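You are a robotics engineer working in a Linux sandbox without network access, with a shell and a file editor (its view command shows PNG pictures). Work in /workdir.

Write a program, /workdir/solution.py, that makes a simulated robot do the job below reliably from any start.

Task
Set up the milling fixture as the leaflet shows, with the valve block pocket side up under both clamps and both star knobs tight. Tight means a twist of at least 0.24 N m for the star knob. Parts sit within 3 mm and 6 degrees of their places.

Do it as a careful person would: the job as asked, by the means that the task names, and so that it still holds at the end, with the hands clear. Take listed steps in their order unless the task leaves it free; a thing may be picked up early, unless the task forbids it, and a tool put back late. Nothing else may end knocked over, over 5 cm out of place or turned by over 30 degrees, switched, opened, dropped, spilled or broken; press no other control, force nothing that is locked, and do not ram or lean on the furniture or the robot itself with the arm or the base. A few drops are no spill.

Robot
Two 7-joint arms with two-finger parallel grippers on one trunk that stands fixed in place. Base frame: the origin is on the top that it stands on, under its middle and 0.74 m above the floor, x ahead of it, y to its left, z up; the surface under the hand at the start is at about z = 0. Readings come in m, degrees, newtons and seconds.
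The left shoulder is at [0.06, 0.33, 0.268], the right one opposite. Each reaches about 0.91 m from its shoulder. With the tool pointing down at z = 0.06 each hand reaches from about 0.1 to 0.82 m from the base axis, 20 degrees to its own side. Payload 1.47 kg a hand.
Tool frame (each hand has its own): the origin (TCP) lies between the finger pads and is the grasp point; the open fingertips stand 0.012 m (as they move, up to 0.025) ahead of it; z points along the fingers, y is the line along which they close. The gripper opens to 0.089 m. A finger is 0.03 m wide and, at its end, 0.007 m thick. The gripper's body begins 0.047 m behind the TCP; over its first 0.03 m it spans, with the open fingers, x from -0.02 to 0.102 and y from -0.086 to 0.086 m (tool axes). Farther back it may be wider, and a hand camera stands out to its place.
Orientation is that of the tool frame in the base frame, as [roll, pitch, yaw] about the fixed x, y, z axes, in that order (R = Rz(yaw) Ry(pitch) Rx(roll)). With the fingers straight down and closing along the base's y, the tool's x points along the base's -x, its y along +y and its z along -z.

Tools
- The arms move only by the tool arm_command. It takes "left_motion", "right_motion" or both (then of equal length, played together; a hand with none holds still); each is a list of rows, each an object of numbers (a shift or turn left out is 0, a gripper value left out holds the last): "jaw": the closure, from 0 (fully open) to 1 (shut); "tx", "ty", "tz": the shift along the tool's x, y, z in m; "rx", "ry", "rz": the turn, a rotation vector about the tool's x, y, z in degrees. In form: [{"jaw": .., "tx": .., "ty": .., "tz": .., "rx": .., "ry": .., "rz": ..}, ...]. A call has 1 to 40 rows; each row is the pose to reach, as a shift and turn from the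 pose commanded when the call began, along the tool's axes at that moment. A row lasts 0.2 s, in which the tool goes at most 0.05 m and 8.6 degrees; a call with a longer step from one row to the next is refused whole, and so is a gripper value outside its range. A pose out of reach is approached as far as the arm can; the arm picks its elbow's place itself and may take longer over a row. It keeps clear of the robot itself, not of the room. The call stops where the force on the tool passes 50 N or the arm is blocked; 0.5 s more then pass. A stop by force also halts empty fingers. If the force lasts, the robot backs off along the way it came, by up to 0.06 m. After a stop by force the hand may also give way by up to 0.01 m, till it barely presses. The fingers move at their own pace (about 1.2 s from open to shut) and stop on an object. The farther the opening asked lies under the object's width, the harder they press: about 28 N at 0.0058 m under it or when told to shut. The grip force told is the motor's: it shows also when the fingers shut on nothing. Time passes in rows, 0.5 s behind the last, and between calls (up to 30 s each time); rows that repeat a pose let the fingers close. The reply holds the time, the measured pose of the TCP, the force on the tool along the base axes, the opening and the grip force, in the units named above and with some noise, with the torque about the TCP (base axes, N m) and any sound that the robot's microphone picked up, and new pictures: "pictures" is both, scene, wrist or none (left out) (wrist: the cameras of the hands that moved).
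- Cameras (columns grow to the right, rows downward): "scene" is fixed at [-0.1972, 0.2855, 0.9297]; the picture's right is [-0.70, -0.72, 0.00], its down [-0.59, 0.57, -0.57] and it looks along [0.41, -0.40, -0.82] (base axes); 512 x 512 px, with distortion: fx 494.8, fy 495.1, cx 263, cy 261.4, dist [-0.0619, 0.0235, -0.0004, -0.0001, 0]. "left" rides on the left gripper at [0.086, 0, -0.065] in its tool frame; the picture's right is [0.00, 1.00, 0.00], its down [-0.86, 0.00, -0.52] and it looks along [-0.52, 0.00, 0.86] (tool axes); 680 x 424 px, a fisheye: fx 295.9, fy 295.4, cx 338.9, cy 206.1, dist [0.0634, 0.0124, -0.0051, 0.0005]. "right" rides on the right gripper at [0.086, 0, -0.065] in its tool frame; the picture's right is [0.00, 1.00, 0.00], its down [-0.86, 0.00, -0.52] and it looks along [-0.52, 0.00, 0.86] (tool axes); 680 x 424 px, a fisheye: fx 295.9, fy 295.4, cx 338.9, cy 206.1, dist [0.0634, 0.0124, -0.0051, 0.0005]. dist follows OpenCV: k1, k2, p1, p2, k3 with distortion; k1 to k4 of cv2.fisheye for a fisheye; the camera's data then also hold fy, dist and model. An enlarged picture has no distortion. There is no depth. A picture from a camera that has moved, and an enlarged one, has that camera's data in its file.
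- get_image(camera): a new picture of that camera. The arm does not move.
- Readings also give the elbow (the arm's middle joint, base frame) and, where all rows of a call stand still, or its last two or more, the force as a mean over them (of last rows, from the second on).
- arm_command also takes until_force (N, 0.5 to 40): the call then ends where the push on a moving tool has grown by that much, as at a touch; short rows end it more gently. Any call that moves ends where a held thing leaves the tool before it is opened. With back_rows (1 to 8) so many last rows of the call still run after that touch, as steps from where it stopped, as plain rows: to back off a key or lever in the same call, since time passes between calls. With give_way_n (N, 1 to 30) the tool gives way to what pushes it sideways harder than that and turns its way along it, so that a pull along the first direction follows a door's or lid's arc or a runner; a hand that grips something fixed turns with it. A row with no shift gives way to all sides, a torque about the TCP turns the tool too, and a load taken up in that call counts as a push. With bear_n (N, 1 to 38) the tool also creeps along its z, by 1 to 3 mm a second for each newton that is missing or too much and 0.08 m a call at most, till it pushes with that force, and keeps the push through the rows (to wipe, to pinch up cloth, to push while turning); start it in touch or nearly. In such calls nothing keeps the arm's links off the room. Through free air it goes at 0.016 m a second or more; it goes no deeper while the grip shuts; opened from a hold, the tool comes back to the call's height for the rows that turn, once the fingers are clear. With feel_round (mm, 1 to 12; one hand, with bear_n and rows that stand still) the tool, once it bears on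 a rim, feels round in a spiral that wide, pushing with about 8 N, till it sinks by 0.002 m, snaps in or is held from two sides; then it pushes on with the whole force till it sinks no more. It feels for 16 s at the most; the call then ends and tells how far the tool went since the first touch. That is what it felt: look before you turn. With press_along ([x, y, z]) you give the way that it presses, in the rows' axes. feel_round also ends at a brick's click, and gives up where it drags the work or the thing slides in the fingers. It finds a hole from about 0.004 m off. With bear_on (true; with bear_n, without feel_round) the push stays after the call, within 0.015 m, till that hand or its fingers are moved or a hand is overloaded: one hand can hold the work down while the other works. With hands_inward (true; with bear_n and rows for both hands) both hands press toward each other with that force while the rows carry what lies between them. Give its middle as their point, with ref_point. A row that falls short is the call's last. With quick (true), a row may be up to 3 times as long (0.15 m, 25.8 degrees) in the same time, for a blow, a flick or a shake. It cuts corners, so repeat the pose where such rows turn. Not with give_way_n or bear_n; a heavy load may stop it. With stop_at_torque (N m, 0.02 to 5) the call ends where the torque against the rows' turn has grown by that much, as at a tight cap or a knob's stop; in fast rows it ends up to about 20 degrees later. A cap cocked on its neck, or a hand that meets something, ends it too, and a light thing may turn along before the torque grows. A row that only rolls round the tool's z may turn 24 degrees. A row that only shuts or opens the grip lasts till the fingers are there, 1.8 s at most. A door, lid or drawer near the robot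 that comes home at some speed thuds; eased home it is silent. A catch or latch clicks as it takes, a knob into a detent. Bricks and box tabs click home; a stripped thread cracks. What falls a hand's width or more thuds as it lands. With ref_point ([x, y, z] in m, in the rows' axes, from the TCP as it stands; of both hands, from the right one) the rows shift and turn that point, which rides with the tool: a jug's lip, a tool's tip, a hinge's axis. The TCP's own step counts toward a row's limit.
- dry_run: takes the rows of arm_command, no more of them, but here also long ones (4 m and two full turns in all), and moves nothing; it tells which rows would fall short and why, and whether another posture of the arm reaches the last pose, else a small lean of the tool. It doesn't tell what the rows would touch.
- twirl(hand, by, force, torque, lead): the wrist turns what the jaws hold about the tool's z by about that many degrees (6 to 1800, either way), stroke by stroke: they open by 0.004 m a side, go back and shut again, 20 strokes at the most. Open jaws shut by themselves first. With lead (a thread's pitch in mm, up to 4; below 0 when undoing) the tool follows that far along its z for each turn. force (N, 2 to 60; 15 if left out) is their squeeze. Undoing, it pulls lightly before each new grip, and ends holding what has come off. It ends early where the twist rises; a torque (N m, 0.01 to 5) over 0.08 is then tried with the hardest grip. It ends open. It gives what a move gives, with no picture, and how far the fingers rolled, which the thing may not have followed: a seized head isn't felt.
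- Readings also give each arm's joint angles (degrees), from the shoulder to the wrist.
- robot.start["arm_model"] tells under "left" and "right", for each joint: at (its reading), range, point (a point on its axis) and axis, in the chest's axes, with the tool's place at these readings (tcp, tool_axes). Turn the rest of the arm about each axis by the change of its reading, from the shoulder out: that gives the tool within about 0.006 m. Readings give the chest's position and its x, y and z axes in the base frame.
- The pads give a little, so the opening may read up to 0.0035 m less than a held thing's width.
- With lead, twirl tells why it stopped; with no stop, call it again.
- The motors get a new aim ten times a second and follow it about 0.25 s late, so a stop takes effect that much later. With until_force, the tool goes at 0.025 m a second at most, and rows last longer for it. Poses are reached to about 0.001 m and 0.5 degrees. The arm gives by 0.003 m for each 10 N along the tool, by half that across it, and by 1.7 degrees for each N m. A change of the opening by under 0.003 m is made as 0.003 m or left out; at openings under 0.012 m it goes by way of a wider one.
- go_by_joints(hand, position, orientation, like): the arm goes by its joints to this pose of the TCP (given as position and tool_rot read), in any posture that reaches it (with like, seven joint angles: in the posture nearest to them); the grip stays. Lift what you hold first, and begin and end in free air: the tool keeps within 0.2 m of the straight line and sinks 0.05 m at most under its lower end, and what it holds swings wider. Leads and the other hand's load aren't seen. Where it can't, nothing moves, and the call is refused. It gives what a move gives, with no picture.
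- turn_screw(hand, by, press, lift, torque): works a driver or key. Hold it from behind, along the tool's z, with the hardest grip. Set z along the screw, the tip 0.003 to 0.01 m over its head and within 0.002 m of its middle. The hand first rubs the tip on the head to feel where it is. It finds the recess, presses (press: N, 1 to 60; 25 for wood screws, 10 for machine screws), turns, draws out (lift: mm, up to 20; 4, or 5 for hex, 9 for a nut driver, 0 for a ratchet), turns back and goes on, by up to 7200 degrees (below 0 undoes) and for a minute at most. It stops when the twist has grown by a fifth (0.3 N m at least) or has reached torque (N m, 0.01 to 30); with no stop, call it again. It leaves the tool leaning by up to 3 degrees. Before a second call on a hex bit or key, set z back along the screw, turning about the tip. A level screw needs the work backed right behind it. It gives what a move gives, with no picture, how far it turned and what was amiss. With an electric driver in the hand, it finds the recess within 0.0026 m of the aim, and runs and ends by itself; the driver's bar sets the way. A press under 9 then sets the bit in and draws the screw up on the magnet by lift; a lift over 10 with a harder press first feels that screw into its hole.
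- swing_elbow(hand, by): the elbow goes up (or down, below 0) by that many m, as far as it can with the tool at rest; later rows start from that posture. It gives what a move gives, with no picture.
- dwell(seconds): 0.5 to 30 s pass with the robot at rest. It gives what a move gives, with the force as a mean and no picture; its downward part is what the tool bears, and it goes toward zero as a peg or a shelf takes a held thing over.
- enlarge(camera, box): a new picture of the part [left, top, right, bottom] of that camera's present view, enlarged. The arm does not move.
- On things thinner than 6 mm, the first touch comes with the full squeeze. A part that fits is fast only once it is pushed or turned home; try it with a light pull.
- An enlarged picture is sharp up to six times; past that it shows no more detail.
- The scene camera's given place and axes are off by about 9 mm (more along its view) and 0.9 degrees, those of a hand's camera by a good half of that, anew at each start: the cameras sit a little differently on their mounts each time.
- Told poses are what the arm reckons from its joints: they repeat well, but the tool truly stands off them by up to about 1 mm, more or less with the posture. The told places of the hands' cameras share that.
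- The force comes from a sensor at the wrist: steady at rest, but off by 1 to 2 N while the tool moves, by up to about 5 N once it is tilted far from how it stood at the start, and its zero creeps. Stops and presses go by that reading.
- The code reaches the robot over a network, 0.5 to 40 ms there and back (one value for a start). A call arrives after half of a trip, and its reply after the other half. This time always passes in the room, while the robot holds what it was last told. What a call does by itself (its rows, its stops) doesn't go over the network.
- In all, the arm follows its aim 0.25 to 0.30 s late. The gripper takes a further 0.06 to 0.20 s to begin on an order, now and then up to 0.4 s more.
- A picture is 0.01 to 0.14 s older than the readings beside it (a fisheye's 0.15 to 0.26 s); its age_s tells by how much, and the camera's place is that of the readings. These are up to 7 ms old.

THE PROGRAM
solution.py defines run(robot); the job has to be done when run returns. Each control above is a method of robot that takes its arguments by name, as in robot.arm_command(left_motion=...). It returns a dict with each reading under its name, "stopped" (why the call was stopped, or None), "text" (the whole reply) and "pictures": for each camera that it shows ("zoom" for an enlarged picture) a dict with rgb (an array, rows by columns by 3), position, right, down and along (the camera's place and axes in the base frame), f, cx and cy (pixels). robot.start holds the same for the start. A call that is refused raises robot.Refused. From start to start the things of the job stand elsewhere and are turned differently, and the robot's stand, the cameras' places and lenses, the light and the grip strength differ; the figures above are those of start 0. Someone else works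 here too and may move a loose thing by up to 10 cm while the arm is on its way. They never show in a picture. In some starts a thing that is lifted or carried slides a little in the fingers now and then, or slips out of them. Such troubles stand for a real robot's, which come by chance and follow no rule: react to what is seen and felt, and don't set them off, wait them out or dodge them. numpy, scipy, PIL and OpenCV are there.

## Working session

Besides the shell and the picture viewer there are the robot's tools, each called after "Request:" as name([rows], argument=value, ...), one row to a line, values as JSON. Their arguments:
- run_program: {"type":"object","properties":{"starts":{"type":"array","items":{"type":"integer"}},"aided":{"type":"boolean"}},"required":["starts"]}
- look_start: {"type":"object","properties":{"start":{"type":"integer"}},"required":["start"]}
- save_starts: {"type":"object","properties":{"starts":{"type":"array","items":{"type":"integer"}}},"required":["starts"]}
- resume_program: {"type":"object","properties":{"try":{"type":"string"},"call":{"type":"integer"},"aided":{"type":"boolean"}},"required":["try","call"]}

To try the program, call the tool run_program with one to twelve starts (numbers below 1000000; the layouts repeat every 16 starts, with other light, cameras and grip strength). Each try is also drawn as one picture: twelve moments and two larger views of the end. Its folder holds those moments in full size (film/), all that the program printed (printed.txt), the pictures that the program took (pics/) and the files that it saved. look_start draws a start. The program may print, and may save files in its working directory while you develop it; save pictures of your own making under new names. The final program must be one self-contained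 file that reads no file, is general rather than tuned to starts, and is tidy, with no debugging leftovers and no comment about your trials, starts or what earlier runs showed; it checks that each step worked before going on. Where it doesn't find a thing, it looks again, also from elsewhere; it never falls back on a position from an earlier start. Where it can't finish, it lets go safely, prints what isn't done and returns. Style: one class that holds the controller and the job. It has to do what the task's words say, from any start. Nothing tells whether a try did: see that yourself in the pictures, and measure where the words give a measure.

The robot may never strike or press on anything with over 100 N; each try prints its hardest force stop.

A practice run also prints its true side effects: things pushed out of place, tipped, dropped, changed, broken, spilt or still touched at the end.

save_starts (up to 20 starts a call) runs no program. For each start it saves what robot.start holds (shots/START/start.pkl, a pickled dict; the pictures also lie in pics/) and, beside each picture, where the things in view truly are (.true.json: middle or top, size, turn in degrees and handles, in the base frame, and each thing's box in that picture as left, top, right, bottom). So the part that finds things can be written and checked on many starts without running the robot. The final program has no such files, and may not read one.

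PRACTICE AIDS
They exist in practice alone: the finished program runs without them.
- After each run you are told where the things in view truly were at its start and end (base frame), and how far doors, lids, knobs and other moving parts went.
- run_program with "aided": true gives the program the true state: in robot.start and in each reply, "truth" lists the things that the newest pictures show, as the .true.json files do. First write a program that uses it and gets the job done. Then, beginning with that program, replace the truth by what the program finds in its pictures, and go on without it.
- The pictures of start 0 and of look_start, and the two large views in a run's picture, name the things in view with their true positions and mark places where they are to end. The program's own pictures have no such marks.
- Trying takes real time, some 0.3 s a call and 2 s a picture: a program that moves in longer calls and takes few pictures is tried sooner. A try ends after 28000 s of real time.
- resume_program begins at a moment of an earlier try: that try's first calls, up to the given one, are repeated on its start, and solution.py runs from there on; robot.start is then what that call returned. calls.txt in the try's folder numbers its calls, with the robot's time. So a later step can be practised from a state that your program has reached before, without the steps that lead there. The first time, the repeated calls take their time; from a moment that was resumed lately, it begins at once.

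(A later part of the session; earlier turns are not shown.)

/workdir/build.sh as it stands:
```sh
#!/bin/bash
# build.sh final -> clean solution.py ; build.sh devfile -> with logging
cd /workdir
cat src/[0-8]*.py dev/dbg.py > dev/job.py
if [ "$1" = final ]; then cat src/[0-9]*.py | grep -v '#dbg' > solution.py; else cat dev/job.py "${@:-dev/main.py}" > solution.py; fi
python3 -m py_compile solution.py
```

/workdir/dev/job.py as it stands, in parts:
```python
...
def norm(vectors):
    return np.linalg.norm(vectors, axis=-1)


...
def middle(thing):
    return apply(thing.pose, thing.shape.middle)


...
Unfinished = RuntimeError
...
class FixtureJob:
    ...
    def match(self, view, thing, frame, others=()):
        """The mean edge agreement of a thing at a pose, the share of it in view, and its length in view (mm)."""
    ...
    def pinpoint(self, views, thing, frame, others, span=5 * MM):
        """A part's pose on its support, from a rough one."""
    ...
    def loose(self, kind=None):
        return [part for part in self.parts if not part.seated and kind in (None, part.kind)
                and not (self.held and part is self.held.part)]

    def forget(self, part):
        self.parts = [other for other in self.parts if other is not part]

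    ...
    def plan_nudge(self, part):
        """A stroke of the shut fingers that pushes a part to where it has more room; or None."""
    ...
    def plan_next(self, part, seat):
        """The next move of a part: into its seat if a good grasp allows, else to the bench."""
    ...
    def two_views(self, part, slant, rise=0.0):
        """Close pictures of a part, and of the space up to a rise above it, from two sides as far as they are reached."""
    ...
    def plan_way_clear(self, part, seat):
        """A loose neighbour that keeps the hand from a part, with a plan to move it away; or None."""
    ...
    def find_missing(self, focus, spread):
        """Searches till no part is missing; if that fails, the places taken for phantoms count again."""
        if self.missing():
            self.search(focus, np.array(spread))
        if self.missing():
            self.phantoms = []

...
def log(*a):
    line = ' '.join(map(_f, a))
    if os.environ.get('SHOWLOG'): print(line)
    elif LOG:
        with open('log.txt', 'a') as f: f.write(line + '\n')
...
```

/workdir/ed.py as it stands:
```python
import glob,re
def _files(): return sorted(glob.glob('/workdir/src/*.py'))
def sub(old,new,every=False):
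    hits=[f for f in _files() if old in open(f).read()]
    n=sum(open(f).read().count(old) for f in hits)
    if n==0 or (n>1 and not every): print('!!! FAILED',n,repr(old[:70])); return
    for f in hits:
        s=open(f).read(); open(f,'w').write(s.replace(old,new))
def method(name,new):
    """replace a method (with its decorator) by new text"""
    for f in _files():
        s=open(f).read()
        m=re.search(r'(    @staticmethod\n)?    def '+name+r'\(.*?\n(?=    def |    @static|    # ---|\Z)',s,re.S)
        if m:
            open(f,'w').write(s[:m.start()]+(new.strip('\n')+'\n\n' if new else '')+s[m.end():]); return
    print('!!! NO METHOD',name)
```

```bash
cd /workdir && cat > tmp/e.py <<'E'
from ed import *
method('next_move','''
    def look_closer(self, part, slant):
        """Places a part anew from two close pictures; if they don't show it, it is searched for."""
        views, others = self.two_views(part, slant), [self.plate, self.holder] + self.parts
        if views:
            part.pose = self.pinpoint(views, part, part.pose, others)
            log('  CLOSER', part.kind, part.pose, [self.match(view, part, part.pose, others).score for view in views])  #dbg
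            if max(self.match(view, part, part.pose, others).score for view in views) < 0.45:
                self.phantoms.append((part.kind, middle(part)))
                self.forget(part)
                self.find_missing(middle(part), (0.09, 0.09))

    def next_move(self, seat):
        """The nearest loose part that suits a seat and can be grasped, with its plan; else a move that frees one.

        If there is neither, the parts are looked at more closely and planned for again.
        """
        place = (self.plate.pose @ seat.pose)[:3, 3]
        for slant in (10, 25, None):
            wanted = sorted(self.loose(seat.kind), key=lambda part: norm(middle(part) - place))
            if not wanted:
                raise Unfinished(f"no {seat.kind} was found")
            for part in wanted:
                plan = self.plan_next(part, seat)
                log(self.state["clock"], seat.kind, part.pose, plan and (plan.hand, 'direct' if plan.goal.seat else 'RELAY', plan.cost, plan.tool, plan.opening, plan.in_hand))  #dbg
                if plan:
                    return part, plan
            for part in wanted:
                move = self.plan_way_clear(part, seat) or (part, self.plan_nudge(part))
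                log('  NUDGE?', move[1])  #dbg
                if move[1]:
                    return move
            for part in wanted if slant else ():
                self.look_closer(part, slant)
        raise Unfinished(f"the {seat.kind} cannot be grasped where it lies")
''')
E
PYTHONPATH=. python3 tmp/e.py && ./build.sh; grep -h -E "perched|DROP" runs/030_start{14,4,9,15}/log.txt | cut -c1-150; grep -h -B3 -A3 -E "NOT THERE|NOT OUT|REFUSED" runs/030_start14/log.txt | cut -c1-330 | head -40
```

```text
  DROP clamp <[276.6 240.3 130.8] yaw -179.9 lean 9.6>
  perched <[277.8 234.3  61.8] yaw -9.6 z [ 0.014 -0.2    0.98 ]> 0.2184
  DROP clamp <[281.1  60.  138.4] yaw -90.0 lean -0.2>
  perched <[280.9  75.6  87.4] yaw -69.1 z [0.084 0.424 0.902]> 0.2017
  DROP washer <[280.6 234.9 137.5] yaw 70.2 lean 0.1>
  DROP washer <[280.8  65.5 135.8] yaw -49.7 lean 0.2>
  perched <[280.5  64.   74.8] yaw 90.9 z [-0.008  0.189  0.982]> 0.1951
  DROP knob <[281.9  65.9 140.3] yaw 60.2 lean -0.0>
  DROP clamp <[ 278.8 -154.7  139.4] yaw 89.6 lean -10.2>
  perched <[ 287.3 -161.6   94.7] yaw -150.4 z [-0.    -0.777  0.63 ]> 0.1805
  DROP clamp <[ 278.9 -340.9  137.5] yaw 89.9 lean 0.1>
  perched <[ 280.4 -341.1   69.8] yaw 106.7 z [-0.044  0.125  0.991]> 0.9166
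  DROP washer <[ 275.9 -168.   139.3] yaw 40.0 lean -20.1>
  perched <[ 279.2 -167.3   88.2] yaw 89.5 z [-0.434  0.139  0.89 ]> 0.7143
  DROP washer <[ 275.7 -334.1  140.2] yaw -0.2 lean -20.2>
  DROP clamp <[280.1  37.8 139. ] yaw -90.0 lean -10.2>
  perched <[270.1  29.3  64.1] yaw -2.3 z [-0.184 -0.119  0.976]> 0.1155
  DROP clamp <[ 279.9 -140.5  136.8] yaw -89.8 lean 0.2>
  perched <[ 278.6 -135.5   64.6] yaw -0.9 z [-0.024 -0.003  1.   ]> 0.1462
  DROP washer <[278.9  34.  138. ] yaw -50.2 lean 0.0>
  perched <[277.8  32.   73.3] yaw 90.3 z [0.114 0.168 0.979]> 0.2386
  DROP washer <[ 278.9 -133.2  136.8] yaw -60.2 lean -0.1>
  perched <[ 282.5 -127.4   78.7] yaw 90.8 z [0.044 0.181 0.983]> 0.2178
  DROP clamp <[281.4  41.1 137.5] yaw 90.1 lean 0.2>
  perched <[279.6  30.7  85.4] yaw 45.5 z [-0.008 -0.746  0.666]> 0.2032
  DROP clamp <[ 280.2 -137.1  140.5] yaw 89.8 lean -39.5>
  perched <[ 276.3 -138.2   95.7] yaw -1.7 z [0.211 0.338 0.917]> 0.1855
  DROP washer <[281.6  33.8 135.5] yaw -50.1 lean 0.3>
  perched <[280.4  27.   74.1] yaw 89.4 z [ 0.164 -0.187  0.969]> 0.1997
  DROP washer <[ 282.4 -134.   136.1] yaw -60.3 lean 0.0>
  perched <[ 278.7 -138.2   84.6] yaw 100.4 z [-0.369 -0.661  0.653]> 0.2187
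  seating [ 0.0787 -0.3942  0.5701] {score=0.8954 share=0.7847 length=97.33}
      [snap 9 ]
338.2 button <[ 457.8 -201.7    8. ] yaw -163.4 z [0.174 0.985 0.   ]> (left, RELAY, 7.787, <[ 462.3 -176.2   32. ] yaw 80.0 lean -30.0>, 0.028, <[-10.5   0.   33.8] yaw 0.0 lean 60.0>)
    NOT THERE left <[ 462.1 -164.8   50.8] yaw 79.8 lean -29.6> <[ 464.5 -163.9   53.7] yaw 80.0 lean -30.0> (39.8, 37.1, 7.5, 101.7, 41.4, 30.5, 90.8) 
head pan, tilt: [9.5, 62.7]
      [view 39 ] 390 MB
  hover <[ 458.7 -201.3    8.1] yaw 79.8 lean 90.0> [0.8758 0.3992 0.0993] {score=0.7935 share=1 length=128.3}
--
  seating [0.3773 0.6898 1.0613] {score=0.7346 share=0.8976 length=187.6}
      [snap 31 ]
597.8 post <[ 224.2 -242.6   10. ] yaw -94.4 z [-0.085 -0.996  0.   ]> (right, direct, 8.44, <[ 220.2 -290.4   30.2] yaw -94.9 lean -40.0>, 0.032, <[-23.7   0.   46.3] yaw 0.0 lean 50.0>)
    NOT OUT right <[268.6 208.  225.4] yaw 90.3 lean -10.2> <[268.4 208.8 223.2] yaw 90.3 lean -10.3>
    NOT THERE right <[268.6 208.  225.4] yaw 90.3 lean -10.2> <[ 218.5 -309.6   53.2] yaw -94.9 lean -40.0> (67.7, 30.1, 3.7, 75.1, -5.3, 84.6, -18.3) an, tilt: [9.5, 62.7]
      [view 61 ] 390 MB
  hover <[ 223.6 -244.2   10.5] yaw 85.5 lean -90.0> [-0.4628 -1.6287  0.5146] {score=0.7349 share=1 length=193.3}
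      [snap 32 ]
    feel_to [ -1.5231 -13.753   16.9452] None (-0.5, -0.2, 0.4)
617.7 post <[ 223.6 -244.2   10.5] yaw 85.5 lean -90.0> (right, direct, 11.37, <[ 219.8 -292.    30.8] yaw -94.5 lean -40.0>, 0.032, <[-23.7   0.   46.3] yaw 0.0 lean 50.0>)
    REFUSED it found no way there; nothing moved right <[ 218.8 -311.    53.4] yaw -94.4 lean -40.1> <[ 218.3 -311.3   53.7] yaw -94.5 lean -40.0> (-14.1, -29.8, -29, 180.2, 24.3, 52.2, 38.1) [-37. -27.   0. 179.  40.  59.  27.]
    FREE right <[ 218.8 -311.    53.4] yaw -94.4 lean -40.1> <[ 368.1 -325.8  173.4] yaw -59.4 lean 0.0>
    NOT THERE right <[ 368.4 -326.1  173.7] yaw -59.6 lean 0.3> <[ 218.3 -311.3   53.7] yaw -94.5 lean -40.0> (-3.9, -28.5, 4.8, 152.9, 2.2, 55.7, 58.6) an, tilt: [9.5, 62.7]
      [view 62 ] 390 MB
  hover <[ 223.4 -244.4   11. ] yaw 85.5 lean -90.0> [-0.1987 -0.1413  0.4944] {score=0.7289 share=1 length=194.6}
      [snap 33 ]
```

Request:
run_program(starts=[44,45,46,47,48,49,50,51,60,61,62,76])

```text
start 44: the program ran to its end; ended at 1377 s after 635 calls; force stops 0; side effects: none; picture: runs/032_start44/film.png
truly, at the start (base frame, m): rest button middle [0.247, -0.578, 0.013], turned 8.0 degrees; rest button middle [0.406, -0.416, 0.013], turned -6.0 degrees; rest button middle [0.17, -0.302, 0.013], turned 30.0 degrees; thick locating pin middle [0.124, -0.461, 0.023], turned -48.0 degrees; thin locating pin middle [0.293, -0.393, 0.029], turned -95.0 degrees; tooling ball middle [0.347, -0.561, 0.027], turned 152.0 degrees; valve block middle [0.075, 0.149, 0.012], turned 90.0 degrees; heel post middle [0.325, -0.308, 0.01], turned 87.0 degrees; strap clamp middle [0.418, -0.097, 0.006], turned -23.0 degrees; thick washer middle [0.355, -0.346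, 0.032], turned -95.0 degrees; heel post middle [0.402, -0.545, 0.01], turned 56.0 degrees; strap clamp middle [0.126, 0.014, 0.006], turned 40.0 degrees; thick washer middle [0.351, -0.397, 0.032], turned -95.0 degrees; star knob middle [0.591, 0.075, 0.014], turned -9.0 degrees; star knob middle [0.31, 0.091, 0.014], turned -89.0 degrees; leaflet middle [0.597, -0.241, 0.133], turned -90.0 degrees
truly, at the end (base frame, m): rest button middle [0.28, -0.204, 0.029], turned 137.0 degrees; rest button middle [0.298, -0.096, 0.03], turned -5.0 degrees; rest button middle [0.262, -0.096, 0.03], turned 80.0 degrees; thick locating pin middle [0.268, -0.126, 0.039], turned -27.0 degrees; thin locating pin middle [0.268, -0.176, 0.039], turned -49.0 degrees; tooling ball middle [0.336, -0.15, 0.044], turned -168.0 degrees; valve block middle [0.28, -0.149, 0.054], turned -90.0 degrees; heel post middle [0.28, -0.266, 0.045], turned -125.0 degrees; strap clamp middle [0.28, -0.06, 0.072], turned 90.0 degrees; thick washer middle [0.28, -0.066, 0.081], turned -40.0 degrees; heel post middle [0.28, -0.034, 0.045], turned 17.0 degrees; strap clamp middle [0.281, -0.24, 0.072], turned -90.0 degrees; thick washer middle [0.28, -0.234, 0.081], turned -59.0 degrees; star knob middle [0.28, -0.234, 0.098], turned 151.0 degrees; star knob middle [0.28, -0.066, 0.098], turned -141.0 degrees
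The fixture is set up and both knobs are tight.
seated 15 views 96 cpu 340 MB 378 {'RELAY': 1, ' feel [': 4, 'NUDGE': 1, 'in hand again': 1}

start 45: the program ran to its end; ended at 1353 s after 657 calls; force stops 0; side effects: none; picture: runs/032_start45/film.png
truly, at the start (base frame, m): rest button middle [0.452, -0.31, 0.013], turned 3.0 degrees; rest button middle [0.155, -0.154, 0.013], turned 10.0 degrees; rest button middle [0.176, -0.452, 0.013], turned 7.0 degrees; thick locating pin middle [0.422, -0.026, 0.023], turned -44.0 degrees; thin locating pin middle [0.302, -0.37, 0.029], turned -89.0 degrees; tooling ball middle [0.396, -0.474, 0.027], turned 81.0 degrees; valve block middle [0.145, 0.135, 0.012], turned 157.0 degrees; heel post middle [0.181, -0.24, 0.028], turned -134.0 degrees; strap clamp middle [0.486, 0.19, 0.006], turned -174.0 degrees; thick washer middle [0.359, -0.317, 0.032], turned -89.0 degrees; heel post middle [0.219, -0.567, 0.028], turned 132.0 degrees; strap clamp middle [0.288, 0.067, 0.006], turned -138.0 degrees; thick washer middle [0.36, -0.369, 0.032], turned -89.0 degrees; star knob middle [0.281, 0.197, 0.014], turned 35.0 degrees; star knob middle [0.162, -0.105, 0.014], turned 108.0 degrees; leaflet middle [0.58, -0.159, 0.133], turned -89.0 degrees
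truly, at the end (base frame, m): rest button middle [0.298, -0.096, 0.03], turned 143.0 degrees; rest button middle [0.262, -0.096, 0.03], turned -40.0 degrees; rest button middle [0.28, -0.204, 0.029], turned 138.0 degrees; thick locating pin middle [0.268, -0.126, 0.039], turned -65.0 degrees; thin locating pin middle [0.268, -0.176, 0.039], turned -139.0 degrees; tooling ball middle [0.336, -0.15, 0.044], turned 79.0 degrees; valve block middle [0.28, -0.15, 0.054], turned -90.0 degrees; heel post middle [0.28, -0.034, 0.045], turned 106.0 degrees; strap clamp middle [0.28, -0.24, 0.072], turned -90.0 degrees; thick washer middle [0.28, -0.066, 0.081], turned -80.0 degrees; heel post middle [0.28, -0.266, 0.045], turned 152.0 degrees; strap clamp middle [0.28, -0.06, 0.072], turned 90.0 degrees; thick washer middle [0.28, -0.234, 0.081], turned -61.0 degrees; star knob middle [0.28, -0.234, 0.098], turned -58.0 degrees; star knob middle [0.28, -0.066, 0.098], turned 47.0 degrees
The fixture is set up and both knobs are tight.
seated 15 views 114 cpu 165 MB 378 {' feel [': 5, 'in hand again': 1}

start 46: the program ran to its end; ended at 1074 s after 664 calls; force stops 0; side effects: none; picture: runs/032_start46/film.png
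truly, at the start (base frame, m): rest button middle [0.297, -0.01, 0.008], turned -179.0 degrees; rest button middle [0.157, -0.17, 0.013], turned -164.0 degrees; rest button middle [0.194, -0.068, 0.013], turned 115.0 degrees; thick locating pin middle [0.392, -0.01, 0.023], turned 15.0 degrees; thin locating pin middle [0.295, -0.114, 0.029], turned -90.0 degrees; tooling ball middle [0.4, 0.03, 0.027], turned -141.0 degrees; valve block middle [0.206, 0.402, 0.012], turned 166.0 degrees; heel post middle [0.221, -0.271, 0.01], turned 175.0 degrees; strap clamp middle [0.552, 0.503, 0.006], turned 145.0 degrees; thick washer middle [0.353, -0.062, 0.032], turned -90.0 degrees; heel post middle [0.401, -0.086, 0.028], turned 2.0 degrees; strap clamp middle [0.376, 0.233, 0.006], turned -84.0 degrees; thick washer middle [0.353, -0.114, 0.032], turned -90.0 degrees; star knob middle [0.063, 0.161, 0.014], turned 87.0 degrees; star knob middle [0.359, 0.372, 0.014], turned 96.0 degrees; leaflet middle [0.539, 0.211, 0.133], turned -86.0 degrees
truly, at the end (base frame, m): rest button middle [0.298, 0.204, 0.03], turned -73.0 degrees; rest button middle [0.262, 0.204, 0.03], turned 146.0 degrees; rest button middle [0.48, 0.029, 0.011], turned 5.0 degrees; thick locating pin middle [0.392, -0.01, 0.023], turned 15.0 degrees; thin locating pin middle [0.295, -0.114, 0.029], turned -90.0 degrees; tooling ball middle [0.4, 0.03, 0.027], turned -141.0 degrees; valve block middle [0.206, 0.402, 0.012], turned 166.0 degrees; heel post middle [0.221, -0.271, 0.01], turned 175.0 degrees; strap clamp middle [0.552, 0.503, 0.006], turned 145.0 degrees; thick washer middle [0.353, -0.062, 0.032], turned -90.0 degrees; heel post middle [0.401, -0.086, 0.028], turned 2.0 degrees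; strap clamp middle [0.376, 0.233, 0.006], turned -84.0 degrees; thick washer middle [0.353, -0.114, 0.032], turned -90.0 degrees; star knob middle [0.063, 0.161, 0.014], turned 87.0 degrees; star knob middle [0.359, 0.372, 0.014], turned 96.0 degrees
Not done: no button was found. Still to be fitted: button, thick pin, thin pin, block, post, post, clamp, clamp, washer, washer, knob, knob, ball.
seated 2 views 119 cpu 173 MB 374 {'SLIPPED': 2, 'RELAY': 4, 'NO ROUTE': 4, 'STOP J': 1, 'SOUND': 2, ' feel [': 1, 'FREE': 4, 'in hand again': 1}

start 47: the program ran to its end; ended at 1197 s after 564 calls; force stops 0; side effects: none; picture: runs/032_start47/film.png
truly, at the start (base frame, m): rest button middle [0.366, 0.004, 0.013], turned 31.0 degrees; rest button middle [0.139, -0.258, 0.013], turned -62.0 degrees; rest button middle [0.391, -0.408, 0.013], turned 179.0 degrees; thick locating pin middle [0.394, -0.267, 0.023], turned -143.0 degrees; thin locating pin middle [0.272, -0.287, 0.029], turned -83.0 degrees; tooling ball middle [0.163, -0.15, 0.027], turned -68.0 degrees; valve block middle [0.275, 0.22, 0.012], turned -94.0 degrees; heel post middle [0.432, -0.187, 0.028], turned -148.0 degrees; strap clamp middle [0.066, 0.194, 0.006], turned 126.0 degrees; thick washer middle [0.323, -0.229, 0.032], turned -83.0 degrees; heel post middle [0.373, -0.165, 0.028], turned 31.0 degrees; strap clamp middle [0.178, 0.117, 0.006], turned 172.0 degrees; thick washer middle [0.329, -0.28, 0.032], turned -83.0 degrees; star knob middle [0.359, 0.372, 0.014], turned 48.0 degrees; star knob middle [0.432, 0.248, 0.014], turned -142.0 degrees; leaflet middle [0.586, 0.035, 0.133], turned -93.0 degrees
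truly, at the end (base frame, m): rest button middle [0.262, 0.004, 0.03], turned 91.0 degrees; rest button middle [0.298, 0.004, 0.029], turned -161.0 degrees; rest button middle [0.28, -0.104, 0.029], turned -71.0 degrees; thick locating pin middle [0.268, -0.026, 0.039], turned -71.0 degrees; thin locating pin middle [0.268, -0.076, 0.039], turned -80.0 degrees; tooling ball middle [0.336, -0.05, 0.044], turned 11.0 degrees; valve block middle [0.28, -0.05, 0.054], turned -90.0 degrees; heel post middle [0.28, -0.166, 0.045], turned 162.0 degrees; strap clamp middle [0.28, -0.14, 0.072], turned -90.0 degrees; thick washer middle [0.28, 0.034, 0.081], turned -75.0 degrees; heel post middle [0.28, 0.066, 0.045], turned 122.0 degrees; strap clamp middle [0.28, 0.04, 0.072], turned 90.0 degrees; thick washer middle [0.28, -0.134, 0.081], turned -80.0 degrees; star knob middle [0.28, -0.134, 0.098], turned -78.0 degrees; star knob middle [0.28, 0.034, 0.098], turned 148.0 degrees
The fixture is set up and both knobs are tight.
seated 15 views 86 cpu 137 MB 381 {' feel [': 4, 'in hand again': 2}

start 48: the program ran to its end; ended at 1520 s after 761 calls; force stops 0; side effects: none; picture: runs/032_start48/film.png
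truly, at the start (base frame, m): rest button middle [0.334, -0.189, 0.013], turned 49.0 degrees; rest button middle [0.107, -0.552, 0.013], turned 30.0 degrees; rest button middle [0.407, -0.529, 0.013], turned -77.0 degrees; thick locating pin middle [0.124, -0.093, 0.023], turned -91.0 degrees; thin locating pin middle [0.336, -0.391, 0.029], turned -89.0 degrees; tooling ball middle [0.131, -0.21, 0.027], turned 47.0 degrees; valve block middle [0.196, 0.205, 0.012], turned -41.0 degrees; heel post middle [0.464, -0.465, 0.01], turned -105.0 degrees; strap clamp middle [0.344, 0.045, 0.006], turned -136.0 degrees; thick washer middle [0.393, -0.338, 0.032], turned -89.0 degrees; heel post middle [0.143, -0.401, 0.028], turned -108.0 degrees; strap clamp middle [0.36, 0.168, 0.006], turned 47.0 degrees; thick washer middle [0.394, -0.39, 0.032], turned -89.0 degrees; star knob middle [0.328, -0.055, 0.014], turned 31.0 degrees; star knob middle [0.161, 0.059, 0.014], turned -13.0 degrees; fixture parts holder middle [0.336, -0.417, 0.017], turned -89.0 degrees
truly, at the end (base frame, m): rest button middle [0.212, -0.096, 0.03], turned -22.0 degrees; rest button middle [0.23, -0.204, 0.029], turned -160.0 degrees; rest button middle [0.248, -0.096, 0.029], turned -37.0 degrees; thick locating pin middle [0.218, -0.126, 0.039], turned -91.0 degrees; thin locating pin middle [0.218, -0.176, 0.039], turned -30.0 degrees; tooling ball middle [0.286, -0.15, 0.044], turned 32.0 degrees; valve block middle [0.23, -0.15, 0.054], turned -90.0 degrees; heel post middle [0.23, -0.266, 0.045], turned -42.0 degrees; strap clamp middle [0.23, -0.06, 0.072], turned 90.0 degrees; thick washer middle [0.23, -0.067, 0.081], turned -10.0 degrees; heel post middle [0.23, -0.034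, 0.045], turned 31.0 degrees; strap clamp middle [0.23, -0.24, 0.072], turned -90.0 degrees; thick washer middle [0.23, -0.234, 0.081], turned -51.0 degrees; star knob middle [0.23, -0.066, 0.098], turned -89.0 degrees; star knob middle [0.23, -0.234, 0.098], turned -31.0 degrees
The fixture is set up and both knobs are tight.
seated 15 views 112 cpu 217 MB 382 {'SLIPPED': 3, 'RELAY': 6, 'STOP J': 1, 'SOUND': 1, ' feel [': 5, 'in hand again': 3}

start 49: the program ran to its end; ended at 1262 s after 618 calls; force stops 0; side effects: none; picture: runs/032_start49/film.png
truly, at the start (base frame, m): rest button middle [0.421, -0.377, 0.013], turned 175.0 degrees; rest button middle [0.155, -0.341, 0.013], turned -136.0 degrees; rest button middle [0.375, -0.214, 0.013], turned -96.0 degrees; thick locating pin middle [0.214, -0.22, 0.023], turned -97.0 degrees; thin locating pin middle [0.275, -0.332, 0.029], turned -88.0 degrees; tooling ball middle [0.422, -0.208, 0.027], turned 38.0 degrees; valve block middle [0.422, 0.366, 0.012], turned 88.0 degrees; heel post middle [0.397, -0.445, 0.028], turned 2.0 degrees; strap clamp middle [0.163, 0.096, 0.006], turned -114.0 degrees; thick washer middle [0.331, -0.278, 0.032], turned -88.0 degrees; heel post middle [0.191, -0.476, 0.028], turned -95.0 degrees; strap clamp middle [0.403, 0.048, 0.006], turned 125.0 degrees; thick washer middle [0.333, -0.33, 0.032], turned -88.0 degrees; star knob middle [0.438, 0.224, 0.014], turned -160.0 degrees; star knob middle [0.196, 0.232, 0.014], turned -130.0 degrees; leaflet middle [0.558, -0.064, 0.133], turned -88.0 degrees
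truly, at the end (base frame, m): rest button middle [0.298, 0.004, 0.03], turned 126.0 degrees; rest button middle [0.28, -0.104, 0.029], turned -35.0 degrees; rest button middle [0.262, 0.004, 0.03], turned 155.0 degrees; thick locating pin middle [0.268, -0.026, 0.039], turned -107.0 degrees; thin locating pin middle [0.268, -0.076, 0.039], turned -80.0 degrees; tooling ball middle [0.336, -0.05, 0.044], turned 98.0 degrees; valve block middle [0.28, -0.051, 0.054], turned -90.0 degrees; heel post middle [0.28, 0.066, 0.045], turned 112.0 degrees; strap clamp middle [0.28, -0.14, 0.072], turned -90.0 degrees; thick washer middle [0.28, 0.034, 0.081], turned -70.0 degrees; heel post middle [0.28, -0.166, 0.045], turned -94.0 degrees; strap clamp middle [0.28, 0.04, 0.072], turned 90.0 degrees; thick washer middle [0.28, -0.134, 0.081], turned -80.0 degrees; star knob middle [0.28, -0.134, 0.098], turned 83.0 degrees; star knob middle [0.28, 0.034, 0.098], turned -137.0 degrees
The fixture is set up and both knobs are tight.
seated 15 views 94 cpu 139 MB 378 {'RELAY': 1, 'NOT THERE': 2, ' feel [': 6, 'in hand again': 1}

start 50: the program ran to its end; ended at 1278 s after 625 calls; force stops 0; side effects: none; picture: runs/032_start50/film.png
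truly, at the start (base frame, m): rest button middle [0.455, 0.02, 0.013], turned -155.0 degrees; rest button middle [0.155, -0.345, 0.013], turned 146.0 degrees; rest button middle [0.397, -0.335, 0.013], turned -7.0 degrees; thick locating pin middle [0.133, -0.16, 0.023], turned 112.0 degrees; thin locating pin middle [0.295, -0.214, 0.029], turned -90.0 degrees; tooling ball middle [0.224, -0.113, 0.027], turned -109.0 degrees; valve block middle [0.233, 0.263, 0.012], turned 87.0 degrees; heel post middle [0.185, 0.002, 0.028], turned 54.0 degrees; strap clamp middle [0.463, 0.336, 0.006], turned 59.0 degrees; thick washer middle [0.353, -0.162, 0.032], turned -90.0 degrees; heel post middle [0.41, -0.069, 0.028], turned -59.0 degrees; strap clamp middle [0.393, 0.22, 0.006], turned 159.0 degrees; thick washer middle [0.353, -0.214, 0.032], turned -90.0 degrees; star knob middle [0.385, 0.405, 0.014], turned 39.0 degrees; star knob middle [0.379, 0.058, 0.014], turned -177.0 degrees; fixture parts holder middle [0.295, -0.24, 0.017], turned -90.0 degrees
truly, at the end (base frame, m): rest button middle [0.262, 0.104, 0.03], turned 116.0 degrees; rest button middle [0.28, -0.004, 0.029], turned -114.0 degrees; rest button middle [0.298, 0.104, 0.03], turned -35.0 degrees; thick locating pin middle [0.268, 0.074, 0.039], turned 90.0 degrees; thin locating pin middle [0.268, 0.024, 0.039], turned -90.0 degrees; tooling ball middle [0.336, 0.05, 0.044], turned -19.0 degrees; valve block middle [0.28, 0.05, 0.054], turned -90.0 degrees; heel post middle [0.28, 0.166, 0.045], turned 134.0 degrees; strap clamp middle [0.28, -0.04, 0.072], turned -90.0 degrees; thick washer middle [0.28, 0.134, 0.081], turned -71.0 degrees; heel post middle [0.28, -0.066, 0.045], turned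 -100.0 degrees; strap clamp middle [0.28, 0.14, 0.072], turned 90.0 degrees; thick washer middle [0.28, -0.034, 0.081], turned -91.0 degrees; star knob middle [0.28, -0.034, 0.098], turned -76.0 degrees; star knob middle [0.28, 0.134, 0.098], turned 104.0 degrees
The fixture is set up and both knobs are tight.
seated 15 views 98 cpu 148 MB 386 {'RELAY': 2, 'NO ROUTE': 1, ' feel [': 3, 'FREE': 1, 'in hand again': 2}

start 51: the program ran to its end; ended at 1401 s after 690 calls; force stops 0; side effects: none; picture: runs/032_start51/film.png
truly, at the start (base frame, m): rest button middle [0.265, 0.149, 0.013], turned -143.0 degrees; rest button middle [0.094, -0.007, 0.013], turned 123.0 degrees; rest button middle [0.336, 0.27, 0.013], turned 160.0 degrees; thick locating pin middle [0.415, -0.055, 0.023], turned -165.0 degrees; thin locating pin middle [0.313, 0.042, 0.029], turned -87.0 degrees; tooling ball middle [0.167, 0.141, 0.027], turned -178.0 degrees; valve block middle [0.049, 0.513, 0.012], turned -82.0 degrees; heel post middle [0.219, 0.063, 0.028], turned -87.0 degrees; strap clamp middle [0.162, 0.718, 0.006], turned -68.0 degrees; thick washer middle [0.368, 0.097, 0.032], turned -87.0 degrees; heel post middle [0.217, -0.113, 0.028], turned 174.0 degrees; strap clamp middle [0.344, 0.494, 0.006], turned -21.0 degrees; thick washer middle [0.371, 0.045, 0.032], turned -87.0 degrees; star knob middle [0.334, 0.4, 0.014], turned 130.0 degrees; star knob middle [0.376, 0.624, 0.014], turned 62.0 degrees; fixture parts holder middle [0.314, 0.016, 0.017], turned -87.0 degrees
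truly, at the end (base frame, m): rest button middle [0.248, 0.354, 0.03], turned 86.0 degrees; rest button middle [0.23, 0.246, 0.029], turned 173.0 degrees; rest button middle [0.212, 0.354, 0.03], turned 38.0 degrees; thick locating pin middle [0.218, 0.324, 0.039], turned -135.0 degrees; thin locating pin middle [0.218, 0.274, 0.039], turned 168.0 degrees; tooling ball middle [0.286, 0.3, 0.044], turned 102.0 degrees; valve block middle [0.23, 0.3, 0.054], turned -90.0 degrees; heel post middle [0.23, 0.416, 0.045], turned 33.0 degrees; strap clamp middle [0.23, 0.21, 0.072], turned -90.0 degrees; thick washer middle [0.23, 0.383, 0.081], turned 1.0 degrees; heel post middle [0.23, 0.184, 0.045], turned 174.0 degrees; strap clamp middle [0.23, 0.39, 0.072], turned 90.0 degrees; thick washer middle [0.23, 0.216, 0.081], turned -70.0 degrees; star knob middle [0.23, 0.384, 0.098], turned 109.0 degrees; star knob middle [0.23, 0.216, 0.098], turned -49.0 degrees
The fixture is set up and both knobs are tight.
seated 15 views 105 cpu 188 MB 368 {'SLIPPED': 1, 'RELAY': 3, ' feel [': 3, 'in hand again': 2}

start 60: the program ran to its end; ended at 1543 s after 730 calls; force stops 0; side effects: none; picture: runs/032_start60/film.png
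truly, at the start (base frame, m): rest button middle [0.247, -0.578, 0.013], turned 8.0 degrees; rest button middle [0.406, -0.416, 0.013], turned -6.0 degrees; rest button middle [0.17, -0.302, 0.013], turned 30.0 degrees; thick locating pin middle [0.124, -0.461, 0.023], turned -48.0 degrees; thin locating pin middle [0.293, -0.393, 0.029], turned -95.0 degrees; tooling ball middle [0.347, -0.561, 0.027], turned 152.0 degrees; valve block middle [0.075, 0.149, 0.012], turned 90.0 degrees; heel post middle [0.325, -0.308, 0.01], turned 87.0 degrees; strap clamp middle [0.418, -0.097, 0.006], turned -23.0 degrees; thick washer middle [0.355, -0.346, 0.032], turned -95.0 degrees; heel post middle [0.402, -0.545, 0.01], turned 56.0 degrees; strap clamp middle [0.126, 0.014, 0.006], turned 40.0 degrees; thick washer middle [0.351, -0.397, 0.032], turned -95.0 degrees; star knob middle [0.591, 0.075, 0.014], turned -9.0 degrees; star knob middle [0.31, 0.091, 0.014], turned -89.0 degrees; leaflet middle [0.597, -0.241, 0.133], turned -90.0 degrees
truly, at the end (base frame, m): rest button middle [0.28, -0.204, 0.029], turned 117.0 degrees; rest button middle [0.298, -0.096, 0.029], turned -6.0 degrees; rest button middle [0.262, -0.096, 0.03], turned 79.0 degrees; thick locating pin middle [0.268, -0.126, 0.039], turned -29.0 degrees; thin locating pin middle [0.268, -0.176, 0.039], turned -50.0 degrees; tooling ball middle [0.336, -0.15, 0.044], turned -167.0 degrees; valve block middle [0.28, -0.15, 0.054], turned -90.0 degrees; heel post middle [0.28, -0.266, 0.045], turned -125.0 degrees; strap clamp middle [0.28, -0.06, 0.072], turned 90.0 degrees; thick washer middle [0.28, -0.067, 0.081], turned -40.0 degrees; heel post middle [0.28, -0.034, 0.045], turned 15.0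 degrees; strap clamp middle [0.28, -0.24, 0.072], turned -90.0 degrees; thick washer middle [0.28, -0.234, 0.081], turned -60.0 degrees; star knob middle [0.28, -0.234, 0.098], turned 151.0 degrees; star knob middle [0.28, -0.066, 0.098], turned -165.0 degrees
The fixture is set up and both knobs are tight.
seated 15 views 114 cpu 362 MB 380 {'RELAY': 1, ' feel [': 8, 'NUDGE': 1, 'in hand again': 2}

start 61: the program ran to its end; ended at 1330 s after 639 calls; force stops 0; side effects: none; picture: runs/032_start61/film.png
truly, at the start (base frame, m): rest button middle [0.452, -0.31, 0.013], turned 3.0 degrees; rest button middle [0.155, -0.154, 0.013], turned 10.0 degrees; rest button middle [0.176, -0.452, 0.013], turned 7.0 degrees; thick locating pin middle [0.422, -0.026, 0.023], turned -44.0 degrees; thin locating pin middle [0.302, -0.37, 0.029], turned -89.0 degrees; tooling ball middle [0.396, -0.474, 0.027], turned 81.0 degrees; valve block middle [0.145, 0.135, 0.012], turned 157.0 degrees; heel post middle [0.181, -0.24, 0.028], turned -134.0 degrees; strap clamp middle [0.486, 0.19, 0.006], turned -174.0 degrees; thick washer middle [0.359, -0.317, 0.032], turned -89.0 degrees; heel post middle [0.219, -0.567, 0.028], turned 132.0 degrees; strap clamp middle [0.288, 0.067, 0.006], turned -138.0 degrees; thick washer middle [0.36, -0.369, 0.032], turned -89.0 degrees; star knob middle [0.281, 0.197, 0.014], turned 35.0 degrees; star knob middle [0.162, -0.105, 0.014], turned 108.0 degrees; leaflet middle [0.58, -0.158, 0.133], turned -89.0 degrees
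truly, at the end (base frame, m): rest button middle [0.298, -0.096, 0.029], turned 142.0 degrees; rest button middle [0.262, -0.096, 0.03], turned -40.0 degrees; rest button middle [0.28, -0.204, 0.029], turned 137.0 degrees; thick locating pin middle [0.268, -0.126, 0.039], turned -66.0 degrees; thin locating pin middle [0.268, -0.176, 0.039], turned -141.0 degrees; tooling ball middle [0.336, -0.15, 0.044], turned 80.0 degrees; valve block middle [0.28, -0.15, 0.054], turned -90.0 degrees; heel post middle [0.28, -0.034, 0.045], turned 105.0 degrees; strap clamp middle [0.28, -0.24, 0.072], turned -90.0 degrees; thick washer middle [0.28, -0.066, 0.081], turned -80.0 degrees; heel post middle [0.28, -0.266, 0.045], turned 152.0 degrees; strap clamp middle [0.28, -0.06, 0.072], turned 90.0 degrees; thick washer middle [0.28, -0.234, 0.081], turned -60.0 degrees; star knob middle [0.28, -0.234, 0.098], turned -58.0 degrees; star knob middle [0.28, -0.066, 0.098], turned 40.0 degrees
The fixture is set up and both knobs are tight.
seated 15 views 106 cpu 152 MB 395 {'NOT THERE': 2, ' feel [': 3, 'in hand again': 6}

start 62: the program ran to its end; ended at 1563 s after 778 calls; force stops 0; side effects: none; picture: runs/032_start62/film.png
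truly, at the start (base frame, m): rest button middle [0.297, -0.01, 0.008], turned -179.0 degrees; rest button middle [0.157, -0.17, 0.013], turned -164.0 degrees; rest button middle [0.194, -0.068, 0.013], turned 115.0 degrees; thick locating pin middle [0.392, -0.01, 0.023], turned 15.0 degrees; thin locating pin middle [0.295, -0.114, 0.029], turned -90.0 degrees; tooling ball middle [0.4, 0.03, 0.027], turned -141.0 degrees; valve block middle [0.206, 0.402, 0.012], turned 166.0 degrees; heel post middle [0.221, -0.271, 0.01], turned 175.0 degrees; strap clamp middle [0.552, 0.503, 0.006], turned 145.0 degrees; thick washer middle [0.353, -0.062, 0.032], turned -90.0 degrees; heel post middle [0.401, -0.086, 0.028], turned 2.0 degrees; strap clamp middle [0.376, 0.233, 0.006], turned -84.0 degrees; thick washer middle [0.353, -0.114, 0.032], turned -90.0 degrees; star knob middle [0.063, 0.161, 0.014], turned 87.0 degrees; star knob middle [0.359, 0.372, 0.014], turned 96.0 degrees; leaflet middle [0.539, 0.211, 0.133], turned -86.0 degrees
truly, at the end (base frame, m): rest button middle [0.28, 0.096, 0.029], turned -91.0 degrees; rest button middle [0.298, 0.204, 0.029], turned 176.0 degrees; rest button middle [0.262, 0.204, 0.03], turned -46.0 degrees; thick locating pin middle [0.268, 0.174, 0.039], turned 16.0 degrees; thin locating pin middle [0.268, 0.124, 0.039], turned -99.0 degrees; tooling ball middle [0.336, 0.15, 0.044], turned 159.0 degrees; valve block middle [0.28, 0.149, 0.054], turned -91.0 degrees; heel post middle [0.28, 0.034, 0.045], turned 5.0 degrees; strap clamp middle [0.28, 0.06, 0.072], turned -90.0 degrees; thick washer middle [0.28, 0.233, 0.081], turned -60.0 degrees; heel post middle [0.28, 0.266, 0.045], turned 82.0 degrees;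 strap clamp middle [0.28, 0.24, 0.072], turned 90.0 degrees; thick washer middle [0.28, 0.066, 0.081], turned -80.0 degrees; star knob middle [0.28, 0.066, 0.098], turned 87.0 degrees; star knob middle [0.28, 0.234, 0.098], turned -38.0 degrees
The fixture is set up and both knobs are tight.
seated 15 views 113 cpu 203 MB 379 {'RELAY': 5, 'NOT THERE': 1, 'REFUSED': 1, ' feel [': 6, 'FREE': 1, 'in hand again': 4}

start 76: the program ran to its end; ended at 1775 s after 1051 calls; force stops 0; side effects: none; picture: runs/032_start76/film.png
truly, at the start (base frame, m): rest button middle [0.247, -0.578, 0.013], turned 8.0 degrees; rest button middle [0.406, -0.416, 0.013], turned -6.0 degrees; rest button middle [0.17, -0.302, 0.013], turned 30.0 degrees; thick locating pin middle [0.124, -0.461, 0.023], turned -48.0 degrees; thin locating pin middle [0.293, -0.393, 0.029], turned -95.0 degrees; tooling ball middle [0.347, -0.561, 0.027], turned 152.0 degrees; valve block middle [0.075, 0.149, 0.012], turned 90.0 degrees; heel post middle [0.325, -0.308, 0.01], turned 87.0 degrees; strap clamp middle [0.418, -0.097, 0.006], turned -23.0 degrees; thick washer middle [0.355, -0.346, 0.032], turned -95.0 degrees; heel post middle [0.402, -0.545, 0.01], turned 56.0 degrees; strap clamp middle [0.126, 0.014, 0.006], turned 40.0 degrees; thick washer middle [0.351, -0.398, 0.032], turned -95.0 degrees; star knob middle [0.591, 0.075, 0.014], turned -9.0 degrees; star knob middle [0.31, 0.091, 0.014], turned -89.0 degrees
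truly, at the end (base frame, m): rest button middle [0.28, -0.204, 0.03], turned 117.0 degrees; rest button middle [0.298, -0.096, 0.03], turned -6.0 degrees; rest button middle [0.262, -0.096, 0.03], turned 76.0 degrees; thick locating pin middle [0.268, -0.126, 0.039], turned -29.0 degrees; thin locating pin middle [0.268, -0.176, 0.039], turned -49.0 degrees; tooling ball middle [0.347, -0.561, 0.027], turned 152.0 degrees; valve block middle [0.28, -0.15, 0.054], turned -90.0 degrees; heel post middle [0.434, -0.314, 0.01], turned 87.0 degrees; strap clamp middle [0.418, -0.097, 0.006], turned -23.0 degrees; thick washer middle [0.355, -0.346, 0.032], turned -95.0 degrees; heel post middle [0.351, -0.025, 0.04], turned 120.0 degrees; strap clamp middle [0.126, 0.014, 0.006], turned 40.0 degrees; thick washer middle [0.351, -0.398, 0.032], turned -95.0 degrees; star knob middle [0.591, 0.075, 0.014], turned -9.0 degrees; star knob middle [0.31, 0.091, 0.014], turned -89.0 degrees
Not done: the post would not go into its seat. Still to be fitted: post, post, clamp, clamp, washer, washer, knob, knob, ball.
seated 6 views 201 cpu 616 MB 386 {'SLIPPED': 4, 'RELAY': 4, 'NOT THERE': 52, 'NO ROUTE': 2, 'STOP J': 2, 'SOUND': 2, 'NUDGE': 1, 'FREE': 2, 'in hand again': 3}
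```

```bash
cd /workdir && grep -n -v -E "guess|\[snap" runs/032_start46/log.txt | sed -n '/found post/,$p' | grep -v -E "found |\[view" | sed -n '8,75p' | cut -c1-210
```

```text
257:    feel_to [-0.867  -0.0421  4.6047] stopped in row 15 (left hand): the force on the tool changed (0.1, 0.4, 0)
258:224.7 button <[193.5 -67.2   0. ] yaw -0.0 z [-0. -0.  1.]> (right, direct, 3.608, <[191.5 -67.9  41.9] yaw 20.0 lean -10.0>, 0.028, <[ 9.3  0.  40.9] yaw 0.0 lean -10.0>)
260:  hover <[193.4 -66.4   0.1] yaw 0.0 z [ 0. -0.  1.]> [-0.0759  0.7553  0.0619] {score=0.7932 share=1 length=125.4}
262:    feel_to [-0.2505 -0.2551  0.0166] None (-0.6, 0.1, 0.2)
263:  grip 0.016 0.016 27.7 (-0.5, -0.2, 0.1)
264:    feel_to [-0.4 -0.5  0. ] None (-0.7, 0, -0.4)
265:  place {tool=<[260.7 203.9  58.8] yaw 60.1 lean -10.0> cost=0.767 index=33 opening=0.028 target=<[261.4 205.2  17. ] yaw 60.1 z [-0. -0.  1.]>}
266:    SOUND 258 arm_command heard: thud
267:    STOP 258 stopped in row 6 (right hand): the held thing left the tool; the commanded pose is now the measured one <[214.4  -1.7 154.2] yaw 29.5 lean -9.8>
268:  SLIPPED 261.5 [ 0.2157 -0.0007  0.1248]
269:tile [0.2    0.0113 0.    ] 1 {'button'}
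271:  blob [0.2219 0.0018 0.025 ] 197 True False None
272:inspect [0.2219 0.0018 0.025 ]
279:  blob [0.2233 0.0033 0.025 ] 157 True True (button, -1, [0.221  0.0004 0.0125], 0.7259, 1.543, False)
280:267.6 button <[221.    0.4  25. ] yaw 180.0 lean -0.0> (left, RELAY, 5.584, <[221.  -11.2  38.1] yaw -90.0 lean -10.0>, 0.01937, <[-9.1  0.  15. ] yaw 180.0 z [0.174 0.    0.985]>)
282:  hover <[221.6   0.2  25. ] yaw 180.0 lean -0.0> [ 0.5387 -0.2085  0.0335] {score=0.7496 share=1 length=152.6}
284:    feel_to [-0.2831  0.2946 -0.2801] None (-0.2, -0.1, -0.2)
285:  grip 0.0099 0.01 27.7 (0, -0.3, -0.3)
286:    feel_to [0.1 0.1 0.2] None (0.3, 0.1, -0.6)
287:  place {tool=<[ 462.6 -273.9   37.5] yaw -100.0 lean 48.0> cost=1.424 index=98 opening=0.0219 target=<[ 461.8 -278.3   20. ] yaw 80.0 lean -58.0>}
289:  in hand [ 1.0277  0.3752 -0.668  -0.0335  0.5776  0.0023] 0.436 0.436
292:  in hand again [ 0.1239  0.4937  0.0831 -0.0064  2.59   -0.0019] 0.4582 0.4431
294:    feel_to [-0.3717 -0.5747  3.2996] stopped in row 16 (left hand): the force on the tool changed (0, 0.1, -0.5)
295:tile [ 0.44   -0.2887  0.    ] 1 {'button'}
297:  blob [ 0.458  -0.2896  0.025 ] 289 True False None
298:  blob [ 0.2453 -0.2533  0.025 ] 23 True False None
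299:inspect [ 0.458  -0.2896  0.025 ]
309:  blob [ 0.4593 -0.292   0.025 ] 287 True True (button, 0, [ 0.4586 -0.2839  0.008 ], 0.7406, 1.448, False)
310:331.6 button <[ 157.2 -169.5   -0. ] yaw -0.0 z [0. 0. 1.]> (left, direct, 3.931, <[ 155.6 -168.1   41.9] yaw -40.0 lean -10.0>, 0.028, <[ 9.3  0.  40.9] yaw 0.0 lean -10.0>)
312:  hover <[ 156.6 -169.7    0. ] yaw 0.0 z [ 0. -0.  1.]> [-0.6226 -0.1877  0.0099] {score=0.8517 share=1 length=126.4}
314:    feel_to [ 0.5791  0.0367 -0.0024] None (-0.2, 0, -0.2)
315:  grip 0.0155 0.016 27.6 (0.2, 0.1, -0.5)
316:    feel_to [ 0.   0.2 -0.1] None (0.1, 0, -0.7)
317:  place {tool=<[261.4 207.3  58.9] yaw -89.9 lean -10.0> cost=1.54 index=18 opening=0.0275 target=<[261.4 205.2  17. ] yaw -89.9 z [-0. -0.  1.]>}
319:  in hand [ 0.2094  0.3997 -0.2598  0.0774 -0.1215 -0.0184] 0.7167 0.7167
321:  plate [0.0052 0.6891 0.    ] {score=0.9824 share=0.04991 length=75.91}
322:    feel_to [-0.0416 -0.5499  5.4426] stopped in row 13 (left hand): the force on the tool changed (-0.6, -0.3, -0.2)
324:  seating [0.1679 0.0423 0.0232] {score=0.5782 share=0.7685 length=95.07}
327:  seating [-0.0254 -0.1236  0.5087] {score=0.8897 share=0.7948 length=102.7}
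329:366.8 button <[ 457.8 -201.1    8. ] yaw -163.4 z [0.174 0.985 0.   ]> (left, RELAY, 7.136, <[ 462.7 -173.5   31.3] yaw 80.0 lean -35.0>, 0.028, <[-9.6  0.  35.2] yaw 0.0 lean 55.0>)
331:  hover <[ 456.6 -201.     8.1] yaw -101.0 z [0.192 0.981 0.   ]> [-1.0322  0.0138  0.1128] {score=0.7798 share=1 length=127.5}
333:    feel_to [ 0.4505 -0.2927  0.4478] None (0, 0.4, -0.4)
334:  grip 0.0155 0.016 27.7 (0, -0.1, -0.9)
335:    feel_to [-0.3 -0.3 -0.2] None (-0.3, 0, -1)
336:  place {tool=<[ 431.6 -328.6   28.3] yaw -120.0 lean 55.0> cost=1.538 index=66 opening=0.0275 target=<[ 420.  -348.7    0. ] yaw -120.0 z [0. 0. 1.]>}
338:  in hand [0.3977 0.4287 0.3462 0.0086 2.4936 0.0123] 0.8117 0.8117
340:    feel_to [ 1.1619 -0.0135  4.3418] stopped in row 15 (left hand): the force on the tool changed (0.2, 0.3, -0.1)
341:403.1 button <[ 463.2 -272.2    8. ] yaw -114.0 z [-0.365 -0.931  0.   ]> (right, RELAY, 7.216, <[ 453.  -298.3   31.3] yaw -111.4 lean -35.0>, 0.028, <[-9.6  0.  35.2] yaw 0.0 lean 55.0>)
343:  hover <[ 463.7 -271.7    8.2] yaw 68.8 lean -90.0> [0.5429 0.5587 0.2606] {score=0.8025 share=1 length=125.7}
345:    feel_to [-0.3612  0.6948  0.3155] None (0.2, 1, 0.5)
346:  grip 0.016 0.016 28.1 (0.6, 1.2, 0.7)
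347:    feel_to [-0.2  0.1 -0.3] None (0.3, 1.1, 0.1)
348:  place {tool=<[ 524.  -351.6   27.8] yaw 100.0 lean 55.0> cost=2.191 index=41 opening=0.028 target=<[ 520.  -328.7    0. ] yaw 100.0 z [0. 0. 1.]>}
350:  in hand [ 0.3055 -0.5224  0.2998  0.0291  0.1427  0.0449] 0.7878 0.7878
352:    feel_to [ 0.6989 -0.238   4.4794] stopped in row 15 (right hand): the force on the tool change (0, 0.9, 0.5)
353:455.2 button <[ 420.  -348.7    0. ] yaw -120.0 z [0. 0. 1.]> (right, direct, 2.787, <[ 417.9 -348.7   41.9] yaw -0.0 lean -10.0>, 0.028, <[ 9.3  0.  40.9] yaw 0.0 lean -10.0>)
355:  hover <[ 421.4 -348.2    0. ] yaw -120.0 z [ 0. -0.  1.]> [1.3822 0.5726 0.009 ] {score=0.819 share=1 length=125.5}
357:    feel_to [ 0.4733 -0.6228  0.5953] None (-0.6, 0.4, 0.2)
358:  grip 0.016 0.016 28 (-0.5, 0.2, 0.5)
359:    feel_to [ 0.2 -0.2 -0.1] None (-0.4, 0.1, -0.3)
360:  place {tool=<[296.7 206.5  59.7] yaw -59.9 lean -10.0> cost=0.5219 index=21 opening=0.028 target=<[297.4 205.3  17. ] yaw -59.9 z [-0. -0.  1.]>}
362:  in hand [ 0.6412 -0.2409 -0.9921 -0.0163 -0.8435  0.005 ] 0.6844 0.6844
364:  plate [-0.0874  0.5619  0.    ] {score=0.9365 share=0.05365 length=78.96}
365:    feel_to [ 0.1107 -0.4493 17.2366] stopped in row 7 (right hand): the force on the tool changed (2, -0.3, -0.4)
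366:    feel [ 1.1107 -1.1493 -0.6634] 0.0, 1.0]]
368:  seating [-0.1391  0.0041 -0.5206] {score=0.5616 share=0.7633 length=93.08}
371:  seating [ 0.0593 -0.2463  0.3695] {score=0.8915 share=0.786 length=98.28}
373:510.3 button <[ 520.  -328.7    0. ] yaw 100.0 z [0. 0. 1.]> (right, direct, 2.471, <[ 520.  -328.7   39.8] yaw -0.0 lean 0.0>, 0.028, <[ 0.   0.  39.8] yaw 0.0 lean 0.0>)
```

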